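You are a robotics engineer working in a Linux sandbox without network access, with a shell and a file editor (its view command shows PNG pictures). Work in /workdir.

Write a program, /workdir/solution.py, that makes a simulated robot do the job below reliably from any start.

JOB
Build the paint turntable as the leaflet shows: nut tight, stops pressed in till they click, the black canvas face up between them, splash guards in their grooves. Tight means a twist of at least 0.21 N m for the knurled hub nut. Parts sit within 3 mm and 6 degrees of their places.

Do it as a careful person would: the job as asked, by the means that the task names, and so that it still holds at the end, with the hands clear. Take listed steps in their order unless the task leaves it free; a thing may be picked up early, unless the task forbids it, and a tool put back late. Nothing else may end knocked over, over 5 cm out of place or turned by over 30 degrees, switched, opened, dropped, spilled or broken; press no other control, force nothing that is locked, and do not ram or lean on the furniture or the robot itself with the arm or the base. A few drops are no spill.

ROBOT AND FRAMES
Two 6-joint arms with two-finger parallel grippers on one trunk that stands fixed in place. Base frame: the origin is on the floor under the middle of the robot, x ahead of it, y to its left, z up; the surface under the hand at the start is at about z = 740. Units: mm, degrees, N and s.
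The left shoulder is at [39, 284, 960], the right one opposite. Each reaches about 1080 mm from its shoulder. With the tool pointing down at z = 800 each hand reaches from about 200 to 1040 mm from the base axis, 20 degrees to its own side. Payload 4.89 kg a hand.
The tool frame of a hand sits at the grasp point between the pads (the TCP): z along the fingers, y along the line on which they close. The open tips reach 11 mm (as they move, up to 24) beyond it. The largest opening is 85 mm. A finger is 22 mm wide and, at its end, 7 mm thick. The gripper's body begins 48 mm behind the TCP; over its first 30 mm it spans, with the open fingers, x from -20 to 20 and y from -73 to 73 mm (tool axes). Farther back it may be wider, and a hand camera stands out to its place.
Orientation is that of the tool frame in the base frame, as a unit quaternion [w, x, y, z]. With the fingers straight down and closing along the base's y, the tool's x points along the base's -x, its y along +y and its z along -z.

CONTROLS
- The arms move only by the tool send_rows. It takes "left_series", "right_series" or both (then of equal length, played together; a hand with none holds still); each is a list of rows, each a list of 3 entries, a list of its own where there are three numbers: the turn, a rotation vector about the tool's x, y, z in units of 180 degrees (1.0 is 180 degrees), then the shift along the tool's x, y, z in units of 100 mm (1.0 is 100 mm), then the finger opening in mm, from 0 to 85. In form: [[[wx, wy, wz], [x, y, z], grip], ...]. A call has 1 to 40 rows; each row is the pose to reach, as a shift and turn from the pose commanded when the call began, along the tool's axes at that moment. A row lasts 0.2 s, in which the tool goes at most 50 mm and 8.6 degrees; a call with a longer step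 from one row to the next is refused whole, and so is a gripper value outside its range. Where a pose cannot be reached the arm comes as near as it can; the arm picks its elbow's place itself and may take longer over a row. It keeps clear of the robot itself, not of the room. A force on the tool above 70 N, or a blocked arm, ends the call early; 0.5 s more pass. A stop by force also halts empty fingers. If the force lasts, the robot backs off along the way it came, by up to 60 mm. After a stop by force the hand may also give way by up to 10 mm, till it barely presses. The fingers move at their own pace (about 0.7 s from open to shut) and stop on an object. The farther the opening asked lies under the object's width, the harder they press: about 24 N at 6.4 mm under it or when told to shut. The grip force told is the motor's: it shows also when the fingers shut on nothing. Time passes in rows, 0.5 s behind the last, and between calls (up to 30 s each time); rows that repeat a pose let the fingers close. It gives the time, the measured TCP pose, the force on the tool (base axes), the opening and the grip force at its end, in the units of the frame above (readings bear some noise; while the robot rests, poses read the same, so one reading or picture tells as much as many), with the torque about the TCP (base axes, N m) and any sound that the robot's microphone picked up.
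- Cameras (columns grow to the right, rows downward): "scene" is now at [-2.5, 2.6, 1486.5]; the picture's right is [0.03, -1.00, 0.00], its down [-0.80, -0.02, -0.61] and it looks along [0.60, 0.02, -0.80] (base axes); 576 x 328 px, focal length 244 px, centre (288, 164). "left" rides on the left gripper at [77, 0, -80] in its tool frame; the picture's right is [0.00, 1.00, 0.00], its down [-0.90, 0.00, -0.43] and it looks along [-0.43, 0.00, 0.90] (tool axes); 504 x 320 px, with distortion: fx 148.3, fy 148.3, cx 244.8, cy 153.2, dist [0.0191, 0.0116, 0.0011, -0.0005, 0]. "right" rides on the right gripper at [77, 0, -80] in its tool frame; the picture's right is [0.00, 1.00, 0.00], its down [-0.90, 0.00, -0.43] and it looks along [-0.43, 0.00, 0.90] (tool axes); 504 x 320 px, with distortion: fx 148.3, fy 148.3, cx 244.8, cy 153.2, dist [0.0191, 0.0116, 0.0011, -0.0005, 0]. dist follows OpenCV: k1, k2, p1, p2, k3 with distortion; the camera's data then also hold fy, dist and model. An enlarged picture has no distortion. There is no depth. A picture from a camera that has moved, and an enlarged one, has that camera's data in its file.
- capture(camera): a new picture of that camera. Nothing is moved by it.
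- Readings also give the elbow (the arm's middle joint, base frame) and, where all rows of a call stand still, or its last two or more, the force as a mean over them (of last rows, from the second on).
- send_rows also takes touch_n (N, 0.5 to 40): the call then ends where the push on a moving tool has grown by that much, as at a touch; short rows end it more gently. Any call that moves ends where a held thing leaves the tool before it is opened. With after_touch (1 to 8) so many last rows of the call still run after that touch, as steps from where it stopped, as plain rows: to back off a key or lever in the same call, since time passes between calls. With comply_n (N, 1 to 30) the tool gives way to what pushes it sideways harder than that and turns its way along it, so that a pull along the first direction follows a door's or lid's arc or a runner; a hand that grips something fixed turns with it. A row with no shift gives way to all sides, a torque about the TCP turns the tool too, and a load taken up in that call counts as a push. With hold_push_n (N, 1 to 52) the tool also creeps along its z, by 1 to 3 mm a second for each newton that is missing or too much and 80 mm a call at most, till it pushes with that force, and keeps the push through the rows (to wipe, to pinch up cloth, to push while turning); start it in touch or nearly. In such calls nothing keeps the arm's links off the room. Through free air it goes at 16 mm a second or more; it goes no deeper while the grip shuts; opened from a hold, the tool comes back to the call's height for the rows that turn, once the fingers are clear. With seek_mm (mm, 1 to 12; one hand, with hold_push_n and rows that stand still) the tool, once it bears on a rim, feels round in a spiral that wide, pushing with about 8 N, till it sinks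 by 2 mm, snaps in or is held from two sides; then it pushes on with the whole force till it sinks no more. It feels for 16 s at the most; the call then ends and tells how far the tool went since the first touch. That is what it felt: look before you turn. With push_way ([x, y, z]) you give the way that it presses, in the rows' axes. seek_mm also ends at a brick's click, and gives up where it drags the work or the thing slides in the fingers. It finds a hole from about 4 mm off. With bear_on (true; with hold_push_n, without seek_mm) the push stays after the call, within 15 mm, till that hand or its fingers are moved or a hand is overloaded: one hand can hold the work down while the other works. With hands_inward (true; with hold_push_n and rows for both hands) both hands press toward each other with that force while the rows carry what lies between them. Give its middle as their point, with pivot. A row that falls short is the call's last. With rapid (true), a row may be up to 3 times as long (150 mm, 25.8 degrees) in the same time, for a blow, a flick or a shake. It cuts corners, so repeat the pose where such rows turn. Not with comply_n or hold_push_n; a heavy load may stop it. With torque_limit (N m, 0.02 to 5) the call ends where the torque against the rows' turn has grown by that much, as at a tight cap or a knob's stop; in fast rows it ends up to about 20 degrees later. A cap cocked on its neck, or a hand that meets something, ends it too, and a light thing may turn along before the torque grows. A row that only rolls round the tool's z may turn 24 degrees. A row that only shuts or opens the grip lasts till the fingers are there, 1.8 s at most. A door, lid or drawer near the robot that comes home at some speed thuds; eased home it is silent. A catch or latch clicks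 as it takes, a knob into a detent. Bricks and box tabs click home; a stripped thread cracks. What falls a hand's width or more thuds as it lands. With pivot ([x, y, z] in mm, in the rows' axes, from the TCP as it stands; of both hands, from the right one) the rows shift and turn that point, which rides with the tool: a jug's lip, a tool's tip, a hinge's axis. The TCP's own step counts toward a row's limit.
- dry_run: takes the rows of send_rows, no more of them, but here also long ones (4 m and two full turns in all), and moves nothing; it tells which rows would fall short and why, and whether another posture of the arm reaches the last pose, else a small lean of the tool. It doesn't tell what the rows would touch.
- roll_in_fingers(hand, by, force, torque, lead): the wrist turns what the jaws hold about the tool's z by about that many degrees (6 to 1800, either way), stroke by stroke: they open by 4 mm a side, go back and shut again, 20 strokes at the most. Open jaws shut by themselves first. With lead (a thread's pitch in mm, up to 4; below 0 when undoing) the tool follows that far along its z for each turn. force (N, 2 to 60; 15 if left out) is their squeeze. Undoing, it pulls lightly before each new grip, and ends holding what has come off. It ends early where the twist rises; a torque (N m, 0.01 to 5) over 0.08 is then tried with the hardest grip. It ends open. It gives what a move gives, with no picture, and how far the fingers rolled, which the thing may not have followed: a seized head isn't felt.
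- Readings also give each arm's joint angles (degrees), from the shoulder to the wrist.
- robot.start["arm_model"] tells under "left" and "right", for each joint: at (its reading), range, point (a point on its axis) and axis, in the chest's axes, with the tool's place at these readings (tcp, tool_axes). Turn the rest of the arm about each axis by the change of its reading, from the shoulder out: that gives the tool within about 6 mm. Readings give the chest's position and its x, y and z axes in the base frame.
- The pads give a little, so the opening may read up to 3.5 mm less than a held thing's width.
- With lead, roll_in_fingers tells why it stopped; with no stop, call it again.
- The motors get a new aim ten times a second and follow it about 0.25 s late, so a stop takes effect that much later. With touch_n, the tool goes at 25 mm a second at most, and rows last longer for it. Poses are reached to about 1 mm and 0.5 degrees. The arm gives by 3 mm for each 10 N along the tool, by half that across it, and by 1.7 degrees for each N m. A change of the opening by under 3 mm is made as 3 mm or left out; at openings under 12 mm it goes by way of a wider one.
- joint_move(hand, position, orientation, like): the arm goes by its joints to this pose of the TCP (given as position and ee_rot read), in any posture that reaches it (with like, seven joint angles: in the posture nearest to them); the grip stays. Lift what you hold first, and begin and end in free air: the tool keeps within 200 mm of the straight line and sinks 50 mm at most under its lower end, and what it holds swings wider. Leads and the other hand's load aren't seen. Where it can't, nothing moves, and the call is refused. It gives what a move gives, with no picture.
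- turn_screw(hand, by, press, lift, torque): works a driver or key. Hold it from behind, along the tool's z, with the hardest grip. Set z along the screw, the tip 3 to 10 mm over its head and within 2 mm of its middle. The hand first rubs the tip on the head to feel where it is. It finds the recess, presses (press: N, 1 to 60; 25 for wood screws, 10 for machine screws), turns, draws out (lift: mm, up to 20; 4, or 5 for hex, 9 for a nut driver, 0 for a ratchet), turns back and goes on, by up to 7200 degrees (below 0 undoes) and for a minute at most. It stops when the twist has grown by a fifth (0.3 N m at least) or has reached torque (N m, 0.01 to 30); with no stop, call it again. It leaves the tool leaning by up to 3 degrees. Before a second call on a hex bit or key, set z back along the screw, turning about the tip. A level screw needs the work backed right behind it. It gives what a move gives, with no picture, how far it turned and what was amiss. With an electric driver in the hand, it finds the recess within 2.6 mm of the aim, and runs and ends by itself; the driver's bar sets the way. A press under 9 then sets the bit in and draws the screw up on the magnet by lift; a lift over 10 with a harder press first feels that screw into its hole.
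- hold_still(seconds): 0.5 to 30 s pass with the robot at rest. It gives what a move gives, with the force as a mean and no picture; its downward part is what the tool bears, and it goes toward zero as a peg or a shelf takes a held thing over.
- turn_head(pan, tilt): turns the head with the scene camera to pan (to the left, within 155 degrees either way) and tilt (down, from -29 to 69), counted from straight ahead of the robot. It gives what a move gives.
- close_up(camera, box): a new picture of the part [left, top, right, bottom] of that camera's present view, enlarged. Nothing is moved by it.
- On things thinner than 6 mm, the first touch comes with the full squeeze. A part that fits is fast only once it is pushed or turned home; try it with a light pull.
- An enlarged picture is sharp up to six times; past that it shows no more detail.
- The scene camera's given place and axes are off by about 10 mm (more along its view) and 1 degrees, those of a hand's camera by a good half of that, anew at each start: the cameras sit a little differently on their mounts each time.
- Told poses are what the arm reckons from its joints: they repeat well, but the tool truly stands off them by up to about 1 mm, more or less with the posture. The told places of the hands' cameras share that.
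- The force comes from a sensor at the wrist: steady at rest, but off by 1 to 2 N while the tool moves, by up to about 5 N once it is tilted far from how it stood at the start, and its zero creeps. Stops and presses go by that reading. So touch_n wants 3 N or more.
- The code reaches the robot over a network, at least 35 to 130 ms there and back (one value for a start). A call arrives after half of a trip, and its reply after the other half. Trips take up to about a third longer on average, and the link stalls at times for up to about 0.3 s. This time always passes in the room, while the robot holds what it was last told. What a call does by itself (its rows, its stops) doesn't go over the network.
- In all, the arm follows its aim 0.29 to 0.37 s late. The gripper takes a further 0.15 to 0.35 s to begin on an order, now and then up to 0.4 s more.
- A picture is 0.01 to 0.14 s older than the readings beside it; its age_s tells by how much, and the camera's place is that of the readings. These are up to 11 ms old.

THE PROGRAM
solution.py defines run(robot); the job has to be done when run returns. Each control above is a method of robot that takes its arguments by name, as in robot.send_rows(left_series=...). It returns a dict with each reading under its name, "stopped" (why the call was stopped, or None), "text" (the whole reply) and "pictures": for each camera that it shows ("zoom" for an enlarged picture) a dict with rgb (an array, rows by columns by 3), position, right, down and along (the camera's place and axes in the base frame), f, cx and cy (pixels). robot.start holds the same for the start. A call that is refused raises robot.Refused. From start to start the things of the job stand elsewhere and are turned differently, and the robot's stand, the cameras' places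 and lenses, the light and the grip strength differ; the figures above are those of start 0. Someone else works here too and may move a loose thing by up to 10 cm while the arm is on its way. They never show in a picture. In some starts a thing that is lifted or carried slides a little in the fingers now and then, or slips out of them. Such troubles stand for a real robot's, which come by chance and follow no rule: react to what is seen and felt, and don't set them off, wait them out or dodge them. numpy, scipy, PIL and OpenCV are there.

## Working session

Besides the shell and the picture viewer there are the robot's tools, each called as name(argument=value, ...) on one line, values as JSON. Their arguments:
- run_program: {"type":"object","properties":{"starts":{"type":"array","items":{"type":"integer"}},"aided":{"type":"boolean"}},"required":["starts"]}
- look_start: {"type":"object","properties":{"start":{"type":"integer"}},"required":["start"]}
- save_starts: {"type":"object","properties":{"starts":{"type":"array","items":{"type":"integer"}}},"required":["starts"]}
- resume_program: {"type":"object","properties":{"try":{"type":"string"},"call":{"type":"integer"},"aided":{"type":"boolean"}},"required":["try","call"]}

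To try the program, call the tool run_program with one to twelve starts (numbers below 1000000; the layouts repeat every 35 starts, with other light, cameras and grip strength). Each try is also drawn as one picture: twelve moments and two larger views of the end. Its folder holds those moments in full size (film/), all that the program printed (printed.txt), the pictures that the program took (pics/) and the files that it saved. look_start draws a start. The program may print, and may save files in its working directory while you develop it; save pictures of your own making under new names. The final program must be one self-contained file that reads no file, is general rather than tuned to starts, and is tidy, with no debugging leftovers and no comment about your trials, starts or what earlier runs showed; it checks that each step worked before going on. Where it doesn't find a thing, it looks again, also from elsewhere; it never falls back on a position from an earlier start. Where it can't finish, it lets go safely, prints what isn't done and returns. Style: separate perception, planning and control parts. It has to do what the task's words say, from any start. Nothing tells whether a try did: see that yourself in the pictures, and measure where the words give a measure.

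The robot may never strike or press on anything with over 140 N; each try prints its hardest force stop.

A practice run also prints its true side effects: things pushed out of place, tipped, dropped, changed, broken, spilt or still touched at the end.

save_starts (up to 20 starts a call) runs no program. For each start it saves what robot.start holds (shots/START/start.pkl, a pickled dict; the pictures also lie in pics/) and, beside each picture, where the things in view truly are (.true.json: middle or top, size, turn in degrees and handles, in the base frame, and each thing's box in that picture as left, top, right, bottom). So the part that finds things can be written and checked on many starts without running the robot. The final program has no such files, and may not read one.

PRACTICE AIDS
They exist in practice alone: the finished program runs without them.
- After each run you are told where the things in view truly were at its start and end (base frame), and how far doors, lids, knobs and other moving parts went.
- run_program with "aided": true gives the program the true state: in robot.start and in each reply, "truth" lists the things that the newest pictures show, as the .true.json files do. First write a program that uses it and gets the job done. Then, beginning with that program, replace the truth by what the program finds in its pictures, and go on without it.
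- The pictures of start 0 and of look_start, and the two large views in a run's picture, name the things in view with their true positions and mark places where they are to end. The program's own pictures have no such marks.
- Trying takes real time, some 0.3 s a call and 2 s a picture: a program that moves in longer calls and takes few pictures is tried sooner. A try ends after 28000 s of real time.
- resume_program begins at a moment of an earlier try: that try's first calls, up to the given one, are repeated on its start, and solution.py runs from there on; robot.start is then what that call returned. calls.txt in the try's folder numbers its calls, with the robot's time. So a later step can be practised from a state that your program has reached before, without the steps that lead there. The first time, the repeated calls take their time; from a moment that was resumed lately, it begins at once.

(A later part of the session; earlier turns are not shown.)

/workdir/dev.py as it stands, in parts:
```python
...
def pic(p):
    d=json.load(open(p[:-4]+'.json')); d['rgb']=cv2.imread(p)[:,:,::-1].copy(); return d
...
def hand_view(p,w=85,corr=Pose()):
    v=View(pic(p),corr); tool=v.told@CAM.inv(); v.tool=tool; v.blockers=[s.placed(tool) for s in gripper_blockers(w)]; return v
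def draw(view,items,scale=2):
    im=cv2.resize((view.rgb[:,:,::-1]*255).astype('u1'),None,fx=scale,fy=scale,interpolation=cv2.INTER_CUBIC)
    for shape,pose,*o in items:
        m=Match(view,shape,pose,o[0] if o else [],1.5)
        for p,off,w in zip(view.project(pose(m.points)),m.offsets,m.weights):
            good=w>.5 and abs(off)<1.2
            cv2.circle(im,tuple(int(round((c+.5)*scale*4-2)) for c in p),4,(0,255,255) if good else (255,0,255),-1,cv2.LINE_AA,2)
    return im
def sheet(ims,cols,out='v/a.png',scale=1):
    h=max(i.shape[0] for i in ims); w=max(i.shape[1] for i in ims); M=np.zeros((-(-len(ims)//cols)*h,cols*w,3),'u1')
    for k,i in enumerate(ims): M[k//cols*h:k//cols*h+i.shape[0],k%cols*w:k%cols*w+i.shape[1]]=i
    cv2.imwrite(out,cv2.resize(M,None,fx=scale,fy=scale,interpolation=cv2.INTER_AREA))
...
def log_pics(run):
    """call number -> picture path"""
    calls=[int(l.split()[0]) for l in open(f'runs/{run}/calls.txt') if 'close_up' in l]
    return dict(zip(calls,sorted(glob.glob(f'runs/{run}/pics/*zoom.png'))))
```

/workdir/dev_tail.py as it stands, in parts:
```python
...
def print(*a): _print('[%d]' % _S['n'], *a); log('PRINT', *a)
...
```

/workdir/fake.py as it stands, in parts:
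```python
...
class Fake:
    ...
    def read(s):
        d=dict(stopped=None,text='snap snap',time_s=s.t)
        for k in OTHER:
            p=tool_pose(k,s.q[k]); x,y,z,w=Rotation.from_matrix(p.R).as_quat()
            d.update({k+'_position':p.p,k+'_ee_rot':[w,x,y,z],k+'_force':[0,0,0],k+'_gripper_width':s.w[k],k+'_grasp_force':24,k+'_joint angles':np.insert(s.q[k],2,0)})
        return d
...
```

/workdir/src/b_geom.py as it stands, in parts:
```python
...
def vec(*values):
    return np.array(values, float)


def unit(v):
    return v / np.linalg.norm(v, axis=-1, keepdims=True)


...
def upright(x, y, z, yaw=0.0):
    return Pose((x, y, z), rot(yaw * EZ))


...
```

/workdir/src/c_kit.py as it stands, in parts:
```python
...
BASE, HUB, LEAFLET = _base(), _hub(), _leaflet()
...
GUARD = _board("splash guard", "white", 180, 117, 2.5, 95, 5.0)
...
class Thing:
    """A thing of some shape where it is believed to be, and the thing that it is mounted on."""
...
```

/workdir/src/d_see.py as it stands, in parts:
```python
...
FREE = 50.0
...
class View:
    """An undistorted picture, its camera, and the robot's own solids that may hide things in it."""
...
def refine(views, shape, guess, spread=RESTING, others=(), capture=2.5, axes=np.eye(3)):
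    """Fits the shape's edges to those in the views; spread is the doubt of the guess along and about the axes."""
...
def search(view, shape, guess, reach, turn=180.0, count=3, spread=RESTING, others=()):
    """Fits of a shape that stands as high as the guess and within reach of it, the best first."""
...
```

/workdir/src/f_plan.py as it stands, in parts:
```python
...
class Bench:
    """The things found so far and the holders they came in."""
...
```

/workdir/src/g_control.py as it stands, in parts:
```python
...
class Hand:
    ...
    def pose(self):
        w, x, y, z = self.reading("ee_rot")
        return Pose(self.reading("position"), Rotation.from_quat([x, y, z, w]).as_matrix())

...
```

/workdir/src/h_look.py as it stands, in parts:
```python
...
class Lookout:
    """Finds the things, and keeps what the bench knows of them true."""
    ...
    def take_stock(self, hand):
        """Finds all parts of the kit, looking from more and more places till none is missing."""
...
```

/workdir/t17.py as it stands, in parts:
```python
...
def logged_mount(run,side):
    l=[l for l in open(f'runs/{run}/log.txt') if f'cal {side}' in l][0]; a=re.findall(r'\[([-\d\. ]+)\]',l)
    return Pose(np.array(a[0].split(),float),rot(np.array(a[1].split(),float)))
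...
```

View /workdir/v/a.png

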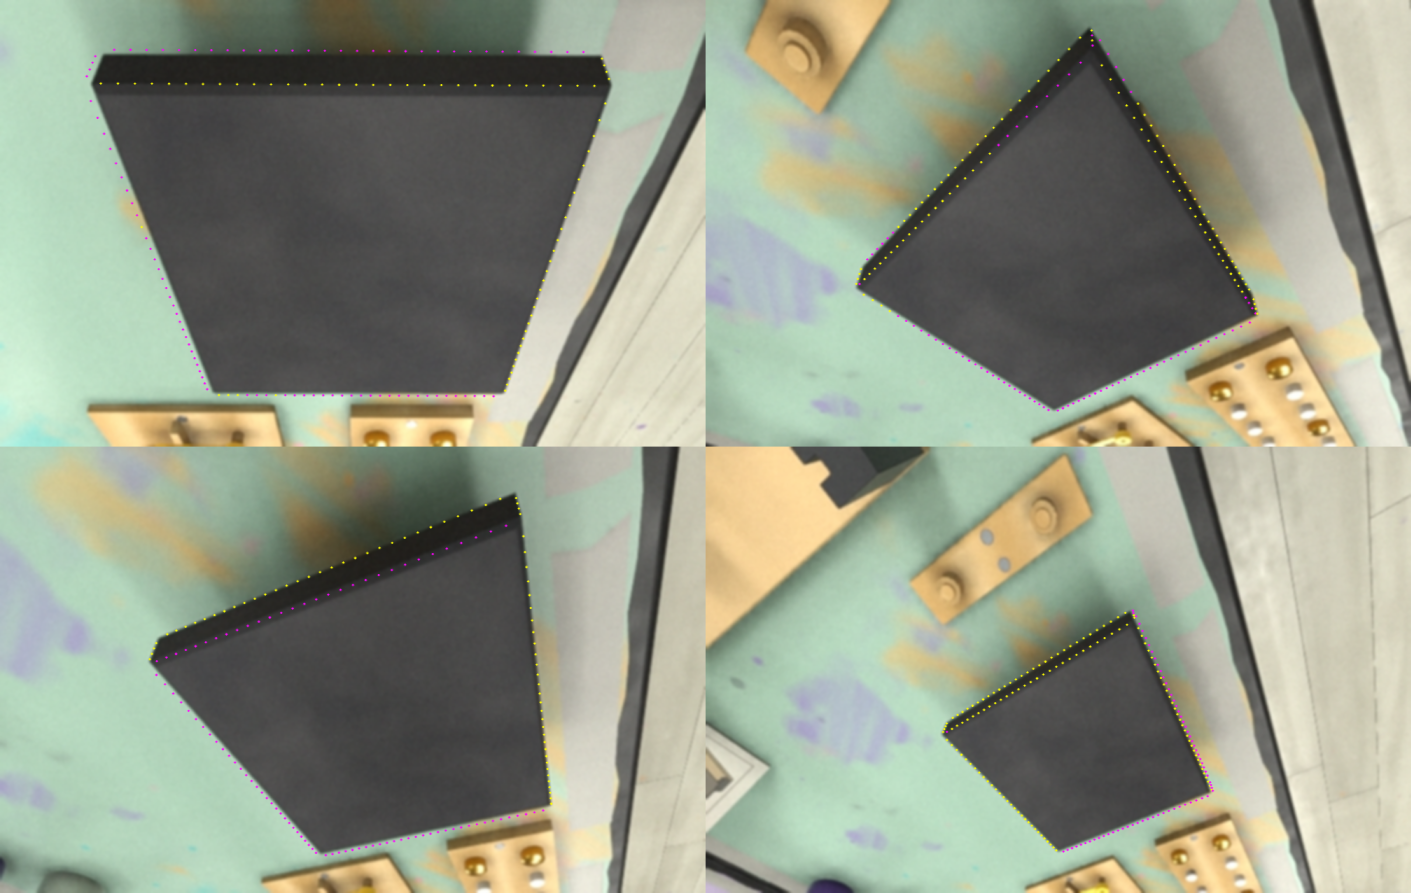

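```bash
cd /workdir && grep -v "send_rows" runs/026_start10/log.txt | cut -c1-250; cat t17.py t18.py | head -60; python3 - <<'EOF'
exec(open('dev.py').read())
P=log_pics('026_start10'); ks=[k for k in P if k>31]; print(ks)
sheet([cv2.imread(P[k]) for k in ks[:12]],3)
EOF
```

```text
[0 0s] === STEP 0 find the kit cpu 1 pics 0
[17 38s] cal left [ 0.41 -2.13  4.07] [ 0.49 -0.18 -0.1 ]  | err [0.8 0.  0.5] yaw -0.0 truetilt 0
[31 77s] cal right [ 0.73  1.18 12.66] [-0.1   0.44 -0.03]  | err [0.1 1.1 0.5] yaw -0.1 truetilt 0
[78 209s] PRINT Stopped, as not found: splash guard. Not done: find the kit; lay the first washer on the base; put on the thrust bearing; put on the hub; lay in the orange arm; lay the green arm across it; lay on the second washer; put on the nut; ti
[79 218s] END cpu 62 pics 34
exec(open('dev.py').read())
import re
def logged_mount(run,side):
    l=[l for l in open(f'runs/{run}/log.txt') if f'cal {side}' in l][0]; a=re.findall(r'\[([-\d\. ]+)\]',l)
    return Pose(np.array(a[0].split(),float),rot(np.array(a[1].split(),float)))
if __name__=='__main__':
  for run,calls in (('023_start0',(34,41,51,57)),('023_start10',(33,41,45,51)),('023_start1',(33,))):
    P=log_pics(run); ims=[]
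    for c in P:
        if c<32 or c>66 or (run!='023_start0' and c>51): continue
        v=hand_view(P[c],85,logged_mount(run,'left')); v.blockers=[]
        F=search(v,GUARD,upright(418,-150,746),340,count=6)
        if any(f.merit>.4 for f in F): print(run,c,v.camera.p,v.brightness,[(f.pose.p[:2].round().tolist(),round(wrap(f.pose.yaw,180),1),round(f.support,2),round(f.colour,2),round(float(f.shown),2)) for f in F if f.support>.3])
exec(open('t17.py').read().split("\nif __name__")[0]); exec(''.join(open('src/'+f).read() for f in sorted(os.listdir('src')) if f[0] in 'ghij'))
run='023_start0'; P=log_pics(run); m=logged_mount(run,'left')
for dx,dy in ((.3,-.5),(1,1),(-1,.5),(2,-1)):
  b=Bench(); b.base=Thing(BASE,upright(713+dx,11+dy,740,-3)); b.leaflet=Thing(LEAFLET,upright(705,-256.5,740))
  L=Lookout.__new__(Lookout); L.bench=b
  for c,s in ((34,(-295,-40)),(41,(-295,-250)),(51,(-295,-40)),(57,(-295,-250))):
    v=hand_view(P[c],85,m); v.brightness=.794
    print(c,[(*f.pose.p[:2].round().tolist(),round(f.merit,2)) for f in L.sightings(v,GUARD,b.base.pose.p+vec(*s,0),746,340)])
    if c==34: b.things+=[Thing(GUARD,upright(410,-104,746)),Thing(GUARD,upright(410,-139,746))]
[36, 38, 40, 42, 44, 46, 49, 51, 53, 55, 57, 59, 62, 64, 66, 68, 70, 72, 74, 76, 78]
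```

View /workdir/v/a.png

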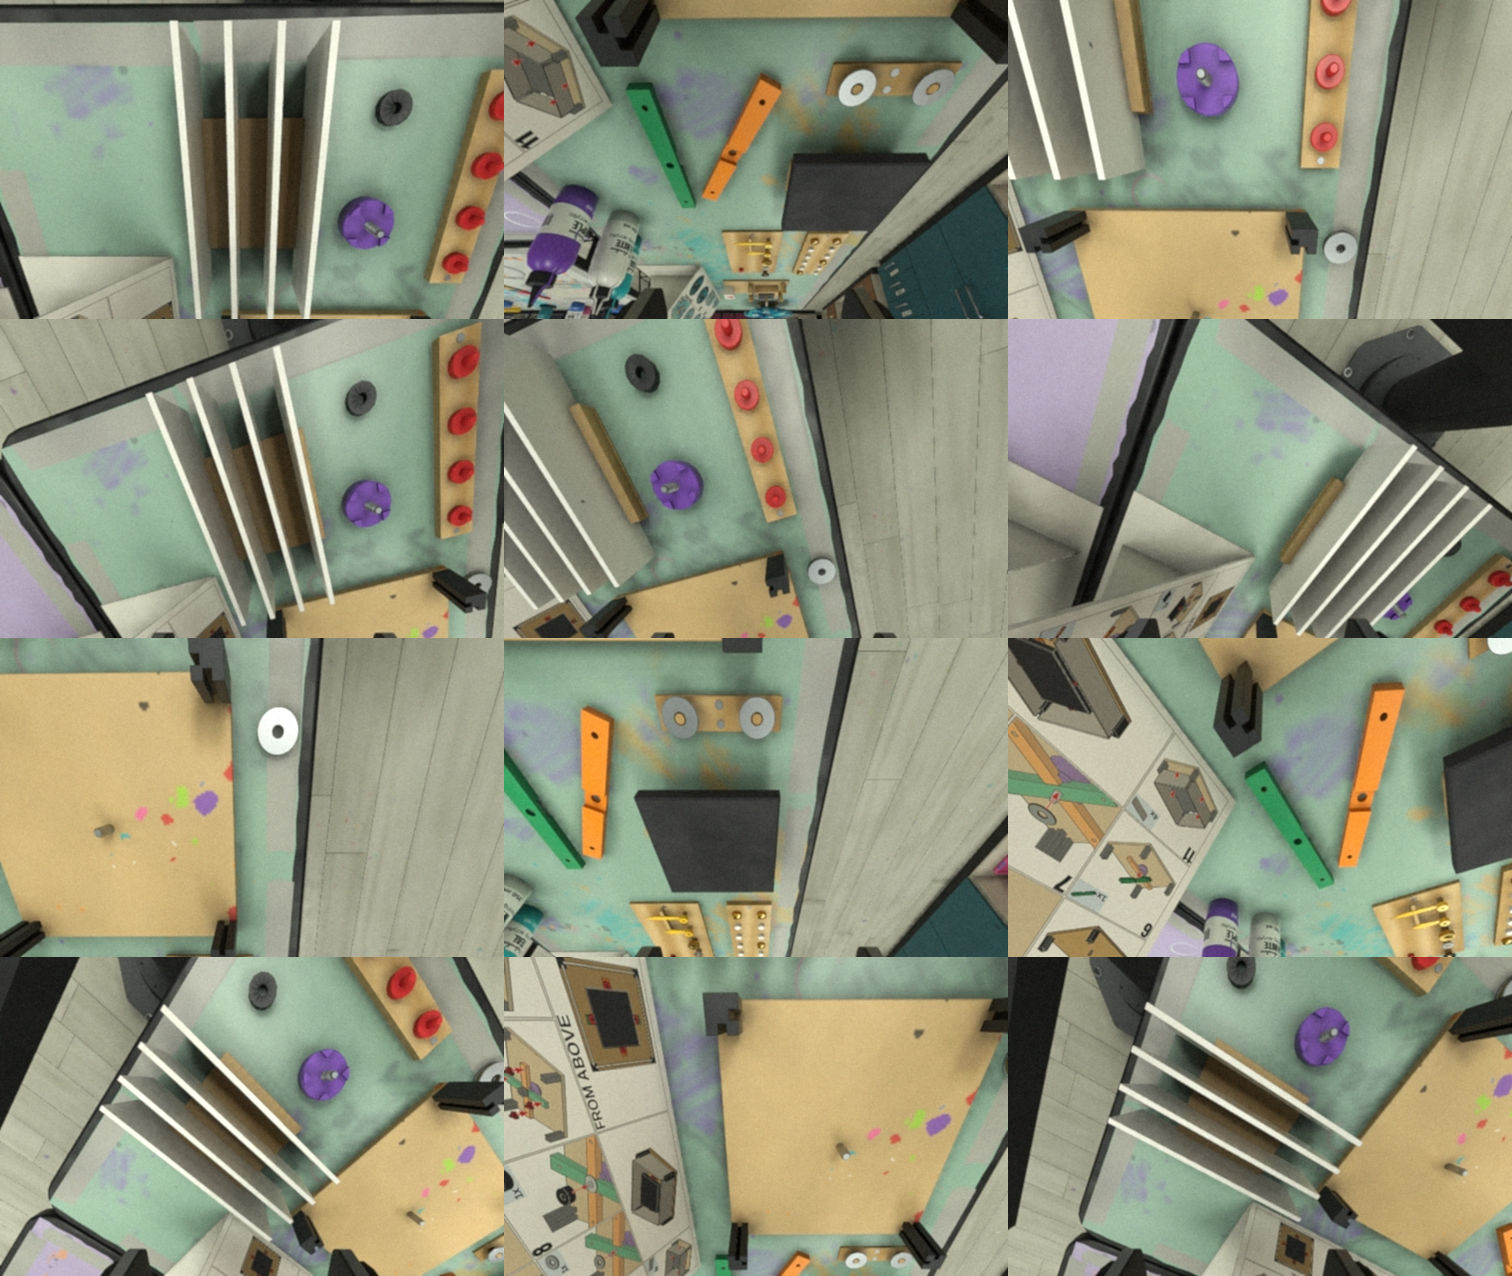

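```bash
cd /workdir && cat > t23.py <<'EOF'
exec(open('t17.py').read().split("\nif __name__")[0])
run='026_start10'; P=log_pics(run); ims=[]
for c in (36,42,46,55,59):
    v=hand_view(P[c],85,logged_mount(run,'left')); v.blockers=[]
    F=search(v,GUARD,upright(418,-150,746),340,count=7)
    print(c,v.camera.p,round(v.brightness,2),[(f.pose.p[:2].round().tolist(),round(f.support,2),round(f.colour,2)) for f in F if f.support>.3])
    G=[refine([v],GUARD,upright(410,y,746)) for y in (-153,-188,-223,-258)]
    print('    true',[(round(f.support,2),round(f.colour,2)) for f in G])
    ims.append(draw(v,[(GUARD,f.pose) for f in G]))
sheet(ims[:4],2,scale=.8)
EOF
python3 t23.py
```

```text
36 [ 361.35 -208.01 1082.61] 0.66 [([411.0, -187.0], 0.84, 1.0), ([410.0, -187.0], 0.84, 1.0), ([411.0, -187.0], 0.83, 1.0), ([411.0, -258.0], 0.79, 1.0), ([295.0, -138.0], 0.51, 0.5), ([501.0, -361.0], 0.38, 0.55)]
    true [(0.74, 1.0), (0.83, 1.0), (0.72, 0.97), (0.79, 1.0)]
42 [ 363.85 -174.63 1082.51] 0.66 [([411.0, -152.0], 0.88, 0.99), ([411.0, -258.0], 0.81, 0.97), ([411.0, -222.0], 0.77, 0.98), ([411.0, -222.0], 0.77, 0.98)]
    true [(0.88, 0.99), (0.57, 0.96), (0.77, 0.98), (0.81, 0.97)]
46 [ 369.55 -384.   1081.31] 0.62 [([411.0, -257.0], 0.77, 1.0), ([352.0, -152.0], 0.74, 0.97), ([411.0, -187.0], 0.69, 1.0), ([411.0, -222.0], 0.65, 1.0), ([299.0, -337.0], 0.37, 0.54), ([464.0, -461.0], 0.33, 0.49)]
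    true [(0.76, 0.89), (0.7, 1.0), (0.65, 1.0), (0.77, 1.0)]
55 [ 378.81 -150.91 1081.51] 0.71 [([411.0, -258.0], 0.95, 0.98), ([410.0, -152.0], 0.87, 0.99), ([410.0, -223.0], 0.77, 0.98), ([410.0, -188.0], 0.77, 0.97)]
    true [(0.87, 0.99), (0.76, 0.97), (0.77, 0.98), (0.95, 0.98)]
59 [ 386.97 -165.67 1081.51] 0.64 [([411.0, -188.0], 0.81, 0.99), ([411.0, -153.0], 0.81, 1.0), ([411.0, -188.0], 0.8, 0.98), ([411.0, -188.0], 0.8, 0.98)]
    true [(0.81, 1.0), (0.79, 0.98), (0.8, 0.99), (0.8, 0.97)]
```

View /workdir/v/a.png

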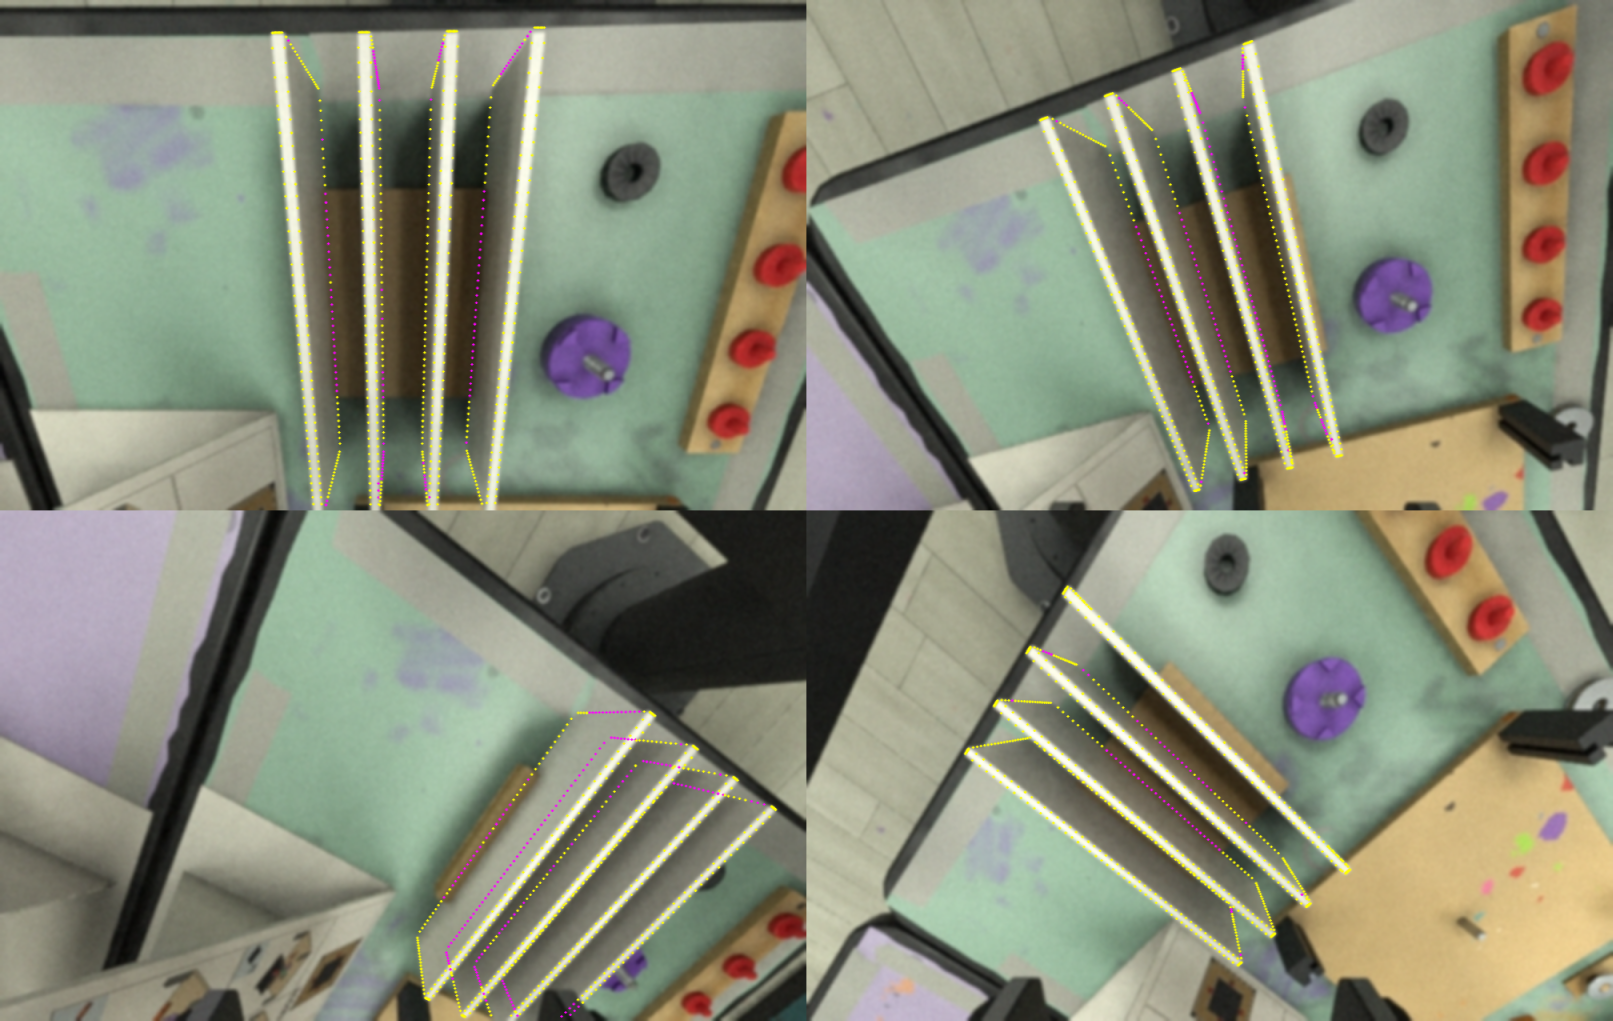

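```bash
cd /workdir && cat > t24.py <<'EOF'
exec(open('t17.py').read().split("\nif __name__")[0]); exec(''.join(open('src/'+f).read() for f in sorted(os.listdir('src')) if f[0] in 'ghij'))
run='026_start10'; P=log_pics(run); m=logged_mount(run,'left')
b=Bench(); b.base=Thing(BASE,upright(705.8,-110,740,0)); b.leaflet=Thing(LEAFLET,upright(707,-300,740))
L=Lookout.__new__(Lookout); L.bench=b
def views(hand):
    for c in [k for k in P if k>31]:
        v=hand_view(P[c],85,m); v.brightness=.7
        r=v.camera.R@unit(vec(*((v.size/2-v.centre)/v.f),1)); p=v.camera.p+r*(740-v.camera.p[2])/r[2]
        print(c,p); yield v,p
        print('   ',[(t.shape.name[:5],*t.pose.p[:2].round().tolist()) for t in b.things])
L.bench_views=views; L.view_table=lambda *a,**k: iter(())
try: L.take_stock(None)
except Missing as e: print(e)
print([(t.shape.name[:5],*t.pose.p[:2].round().tolist()) for t in b.things])
EOF
timeout 300 python3 t24.py 2>&1 | head -20 | cut -c1-600
```

```text
36 [ 384.57 -205.17  740.  ]
    []
38 [ 999.42 -146.84  740.  ]
    []
40 [519.73 -27.54 740.  ]
    [('washe', 893.0, -51.0), ('stop', 497.0, 35.0), ('hub n', 337.0, -66.0), ('green', 995.0, -264.0), ('splas', 411.0, -187.0), ('hub', 450.0, -77.0), ('thrus', 617.0, 69.0), ('washe', 892.0, 21.0), ('stop', 443.0, 35.0), ('stop', 389.0, 35.0), ('orang', 981.0, -179.0), ('canva', 1027.0, -29.0)]
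42 [ 383.31 -207.79  740.  ]
    [('washe', 893.0, -51.0), ('stop', 497.0, 35.0), ('hub n', 337.0, -66.0), ('green', 995.0, -264.0), ('splas', 411.0, -187.0), ('hub', 450.0, -77.0), ('thrus', 617.0, 69.0), ('washe', 892.0, 21.0), ('stop', 443.0, 35.0), ('stop', 389.0, 35.0), ('orang', 981.0, -179.0), ('canva', 1027.0, -29.0), ('splas', 411.0, -152.0), ('stop', 335.0, 35.0)]
44 [472.04  17.1  740.  ]
    [('washe', 893.0, -51.0), ('stop', 497.0, 35.0), ('hub n', 337.0, -66.0), ('green', 995.0, -264.0), ('splas', 411.0, -187.0), ('hub', 450.0, -77.0), ('thrus', 617.0, 69.0), ('washe', 892.0, 21.0), ('stop', 443.0, 35.0), ('stop', 389.0, 35.0), ('orang', 981.0, -179.0), ('canva', 1027.0, -29.0), ('splas', 411.0, -152.0), ('stop', 335.0, 35.0)]
46 [ 396.45 -354.49  740.  ]
[('washe', 893.0, -51.0), ('stop', 497.0, 35.0), ('hub n', 337.0, -66.0), ('green', 995.0, -264.0), ('splas', 411.0, -187.0), ('hub', 450.0, -77.0), ('thrus', 617.0, 69.0), ('washe', 892.0, 21.0), ('stop', 443.0, 35.0), ('stop', 389.0, 35.0), ('orang', 981.0, -179.0), ('canva', 1027.0, -29.0), ('splas', 411.0, -152.0), ('stop', 335.0, 35.0), ('splas', 411.0, -257.0), ('splas', 411.0, -222.0)]
```

```bash
cd /workdir && cat > t25.py <<'EOF'
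exec(open('t17.py').read().split("\nif __name__")[0])
run='026_start10'; P=log_pics(run); m=logged_mount(run,'left')
for c in [k for k in P if k<=31]:
    v=View(pic(P[c]),m); print(c,v.camera.p,round(v.brightness,2))
    if 17<c<22:
        for f in search(v,LEAFLET,upright(707,-300,740),60,6,3,vec(FREE,FREE,2,.7,.7,FREE)): print('   leaflet',f.pose.p,f.pose.yaw,f.merit)
EOF
python3 t25.py; sed -i 's/v.brightness=.7/v.brightness=float(sys.argv[1])/; s/^        print(.   .,.*$//' t24.py; timeout 300 python3 t24.py .86 2>&1 | tail -3 | cut -c1-600
```

```text
7 [   6.31  -13.41 1492.21] 0.64
9 [ 642.73  -36.39 1121.31] 0.75
11 [ 614.72  -59.93 1082.41] 0.72
13 [729.23 -46.79 940.21] 0.76
15 [644.07 -87.23 941.31] 0.76
17 [ 682.77 -173.13  941.21] 0.79
19 [ 703.05  -13.59 1135.39] 0.71
   leaflet [ 705.58 -305.38  739.25] -0.15955084205768139 0.9341248972674077
23 [ 657.93  -14.09 1082.31] 0.7
25 [ 603.22  -62.02 1082.31] 0.7
27 [728.64 -44.87 940.61] 0.72
29 [642.3  -85.07 940.51] 0.71
31 [ 681.25 -170.72  940.91] 0.73
78 [ 735.01 -168.69  740.  ]
not found: splash guard
[('washe', 893.0, -51.0), ('stop', 497.0, 35.0), ('hub n', 337.0, -66.0), ('green', 995.0, -264.0), ('hub', 450.0, -77.0), ('splas', 411.0, -152.0), ('thrus', 617.0, 69.0), ('washe', 892.0, 21.0), ('stop', 443.0, 35.0), ('splas', 410.0, -187.0), ('stop', 389.0, 35.0), ('orang', 981.0, -179.0), ('canva', 1027.0, -29.0), ('stop', 335.0, 35.0), ('splas', 411.0, -257.0)]
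```

```bash
cd /workdir && grep -l "left the tool" runs/*/printed.txt runs/*/log.txt; grep -h -B3 -A2 "left the tool" runs/0{05,06,08,10,11}_start2/printed.txt | cut -c1-220 | head -40; grep -h -B4 -A3 "left the tool" runs/023_start8/log.txt runs/026_start12/log.txt | cut -c1-260
```

```text
runs/011_start2/printed.txt
runs/012_start18/printed.txt
runs/023_start8/log.txt
runs/026_start12/log.txt
   35 lifted l [359.2 -45.3 814.8] w 38.8 gf 20.3 F [ 0.1  0.1 -1.1] T [-0.01  0.03  0.02] 
   40 STOP l [682.6 -68.9 904.7] w 32.0 gf 0.1 F [-0.1  0.1  0.1] T [-0.01 -0.01  0.  ] heard: thud | stopped in row 11 (left hand): the held thing left the tool; the commanded pose is now the measured one
   47 down l [655.5 -60.6 793.4] w 32.5 gf 0.5 F [0.  0.2 1. ] T [-0.05  0.02  0.01] stopped in row 15 (left hand): touch
st bearing [632, -79, 764] y172 t4 z[756, 771]
[115 225s] seize l thrust bearing True width 38.9 force 25.5 tool [ 337.8 -231.4  765.1] [-0. -0. -1.]
[118 233s] sight l base merit 0.99 sup 0.99 col 1.00 shown 0.08 n 33 (1 fits) moved [-0.06 -0.25] 0.0 | err [-0.  -0.8  0.5] yaw -0.0 truetilt 0
[120 234s] load l thrust bearing merit 0.73 sup 0.85 col 0.56 shown 0.85 n 121 (1 fits) hold change [-0.34  0.65  0.68] [-0.01  1.44  0.  ]  | err [ 0.4 -0.7 -0.8] yaw 0.0 truetilt 0
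[125 240s]    send_rows [('l', [653.9, -10.7, 806.3], [-0.3, 1.9, 0.9], 38.9)]   
[126 242s]    send_rows [('l', [654.2, -10.9, 795.5], [-0.5, 0.9, 0.9], 32.5)] stopped in row 4 (left hand): the held thing left the tool; the commanded pose is now the measured one  
[126 242s] PRINT looking for the thrust bearing: what the left hand held slipped out
[156 323s] found again thrust bearing [655.4  -12.05 757.  ]  | err [ 0.4 -2.  -1.5] yaw 0.0 truetilt 0
[157 330s] plan thrust bearing left cost 1.8 wide 53 drop 0.0
--
[109 247s] plan green cross arm left cost 1.4 wide 38 drop 0.0
[110 247s] sight l green cross arm merit 0.80 sup 0.80 col 1.00 shown 1.00 n 201 (1 fits) moved [-0.32 -0.08] 0.0 | err [ 0.2 -1.3  0. ] yaw 0.0 truetilt 0
[111 250s]    send_rows [('l', [908.9, -26.4, 768.9], [-0.6, 0.4, 0.9], 38.5)]   
[112 251s] seize l green cross arm True width 24.0 force 20.4 tool [908.9 -26.5 769. ] [ 0.18 -0.28 -0.94]
[113 253s]    send_rows [('l', [909.2, -25.4, 814.1], [-0.4, 0.2, 0.7], 15.5)] stopped in row 7 (left hand): the held thing left the tool; the commanded pose is now the measured one  
[113 253s] PRINT green cross arm: what the left hand held slipped out
[115 257s] found again green cross arm [954.78 -97.23 740.  ]  | err [ 0.8 -0.2  0. ] yaw 0.5 truetilt 0
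[116 263s] plan green cross arm left cost 1.4 wide 38 drop 0.0
```

```bash
cd /workdir && for r in 023_start8 026_start0 026_start1 026_start12 023_start1 023_start10; do echo $r; grep " load " runs/$r/log.txt | sed 's/ sup .*hold change//; s/| err.*truetilt/tt/' | awk '{printf "%s\n",$0}' | python3 -c "
import sys,re
for l in sys.stdin:
    a=re.findall(r'\[([-\d\. ]+)\]',l)
    v=[float(x) for x in a[0].split()]; w=[float(x) for x in a[1].split()]
    if max(map(abs,v))>1.6 or max(map(abs,w))>1.8: print('  ',l.strip())
"; done; grep -h "seize" runs/026_start12/log.txt runs/023_start8/log.txt | cut -c1-80 | head -30
```

```text
023_start8
   [169 344s] load l thrust bearing merit 0.71 [ 0.88  0.07 -1.79] [ 0.08  1.86 -0.  ]  tt 1
   [281 542s] load l washer merit 0.76 [ 1.22  0.33 -0.13] [ 0.17  1.82 -0.  ]  tt 1
   [303 576s] load l hub nut merit 0.81 [-0.98  0.18  1.69] [ 0.01  0.8  -0.  ]  tt 0
   [348 823s] load l stop merit 0.77 [-1.77  0.21  1.02] [ 0.08  2.08 -0.  ]  tt 1
   [370 852s] load l stop merit 0.78 [-1.61  0.01  1.49] [-0.01  2.18  0.  ]  tt 1
   [415 904s] load l stop merit 0.80 [-2.04  0.29  1.4 ] [ 0.11  2.53 -0.  ]  tt 0
   [526 1014s] load l stop merit 0.78 [-1.68  0.02  1.36] [ 0.01  2.51 -0.  ]  tt 0
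026_start0
026_start1
   [118 292s] load r orange cross arm merit 0.63 [ 1.12  2.05 -0.4 ] [-0.18  0.58 -0.77]  tt 11
   [136 324s] load r green cross arm merit 0.61 [-1.69 -0.99  1.9 ] [-0.06 -0.36  0.13]  tt 12
026_start12
   [103 232s] load l orange cross arm merit 0.93 [ 1.09 -0.49  5.35] [-0.03  2.97 -0.01]  tt 3
   [357 760s] load r stop merit 0.67 [ 1.46 -0.72 -0.01] [-0.11  2.35  0.  ]  tt 0
   [367 769s] load r stop merit 0.75 [ 0.19  0.13 -0.01] [-0.35  2.21  0.  ]  tt 0
023_start1
   [71 202s] load r washer merit 0.75 [-1.95  1.02  2.8 ] [-0.49 -0.26 -0.  ]  tt 1
023_start10
   [67 184s] load r washer merit 0.81 [-2.22  1.09  1.91] [-0.13  1.26  0.  ]  tt 1
[50 143s] seize l washer True width 32.8 force 20.1 tool [841.6 148.3 777. ] [ 0
[67 169s] seize l thrust bearing True width 40.0 force 24.8 tool [327.4 135.5 76
[81 197s] seize l hub True width 56.0 force 25.8 tool [526.3 270.8 766.6] [ 0. -
[98 225s] seize l orange cross arm True width 24.0 force 26.0 tool [894.2  41.1 
[112 251s] seize l green cross arm True width 24.0 force 20.4 tool [908.9 -26.5 
[119 268s] seize l green cross arm True width 24.0 force 25.6 tool [916.  -34.7 
[144 307s] seize l washer True width 32.8 force 20.8 tool [842.7 220.3 776.9] [ 
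[161 334s] seize l hub nut True width 30.8 force 20.2 tool [245.7 122.9 766.1] [
[199 570s] seize l stop True width 26.0 force 25.6 tool [447.8 234.1 780.9] [ 0.
[245 622s] seize l stop True width 26.0 force 22.4 tool [393.6 234.5 780.1] [ 0.
[263 645s] seize l stop True width 26.0 force 22.7 tool [338.9 234.  780.3] [ 0.
[346 738s] seize r stop True width 26.0 force 23.0 tool [284.6 234.2 780.6] [-0.
[51 144s] seize l washer True width 32.8 force 24.7 tool [841.4  47.7 776.7] [-0
[115 225s] seize l thrust bearing True width 38.9 force 25.5 tool [ 337.8 -231.4
[164 339s] seize l thrust bearing True width 40.0 force 25.9 tool [656.4 -12.  7
[197 383s] seize l hub True width 56.0 force 25.2 tool [399.9  63.3 766.2] [ 0. 
[219 414s] seize l orange cross arm True width 24.1 force 25.6 tool [862.3 -22.7
[252 497s] seize l green cross arm True width 24.1 force 21.2 tool [884.2 -76.2 
[276 536s] seize l washer True width 32.8 force 25.6 tool [841.8 119.4 776.4] [-
[298 568s] seize l hub nut True width 30.8 force 24.7 tool [266.3  44.2 765.8] [
[342 814s] seize l stop True width 26.0 force 25.3 tool [445.5 135.3 779.9] [-0.
[365 846s] seize l stop True width 26.0 force 25.3 tool [392.5 134.8 780.4] [-0.
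[410 895s] seize l stop True width 26.0 force 25.6 tool [337.2 135.1 780.5] [-0.
[521 1007s] seize l stop True width 26.0 force 25.4 tool [283.9 135.2 780.2] [ 0
```

```bash
cd /workdir && grep -B6 -A6 "left the tool" runs/012_start18/printed.txt | cut -c1-240; echo; sed -n '1,60p' runs/011_start2/printed.txt | cut -c1-150 | grep -B12 -A1 "left the tool"; sed -n '33,41p' runs/011_start2/calls.txt; sed -n '115,126p' runs/023_start8/calls.txt | tr '\n' ';'
```

```text
   11 STOP l [841.  121.2 780.2] w 22.8 gf 0.0 F [-0.1 -0.3  1. ] T [ 0.05 -0.02  0.03] stopped in row 1 (left hand): the held thing left the tool; the commanded pose is now the measured one
   12 lifted l [840.7 121.4 830.2] w 25.6 gf 0.0 F [ 0.2 -0.1 -0.1] T [0.02 0.04 0.  ] 
   21 down l [654.5 -10.  780.3] w 25.6 gf 0.1 F [ 0.2 -0.2  1.1] T [0.05 0.03 0.01] stopped in row 16 (left hand): touch
ide washer [841, 113, 758] y-179 t41 z[746, 770] ; ide washer [841, 49, 759] y180 t0 z[758, 760]
   36 lifted l [350.5  43.8 815.8] w 38.4 gf 27.1 F [-0.4  0.1 -1.3] T [-0.01 -0.07  0.  ] 
   46 down l [654.6 -10.1 781.5] w 38.4 gf 27.3 F [0.  0.2 0.2] T [-0.03 -0.01  0.02] stopped in row 16 (left hand): touch
st bearing [655, -11, 762] y-15 t0 z[757, 768]

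33 40.9 s send_rows
34 42.0 s send_rows
35 42.1 s close_up
36 43.1 s send_rows
37 46.6 s send_rows
38 47.8 s send_rows
39 48.8 s send_rows
40 48.8 s close_up
41 50.5 s send_rows
115 225.3 s send_rows;116 227.6 s send_rows;117 233.3 s send_rows;118 233.3 s close_up;119 234.5 s send_rows;120 234.5 s close_up;121 235.4 s send_rows;122 236.4 s send_rows;123 237.3 s send_rows;124 238.2 s send_rows;125 240.3 s send_rows;126 241.5 s send_rows;
```

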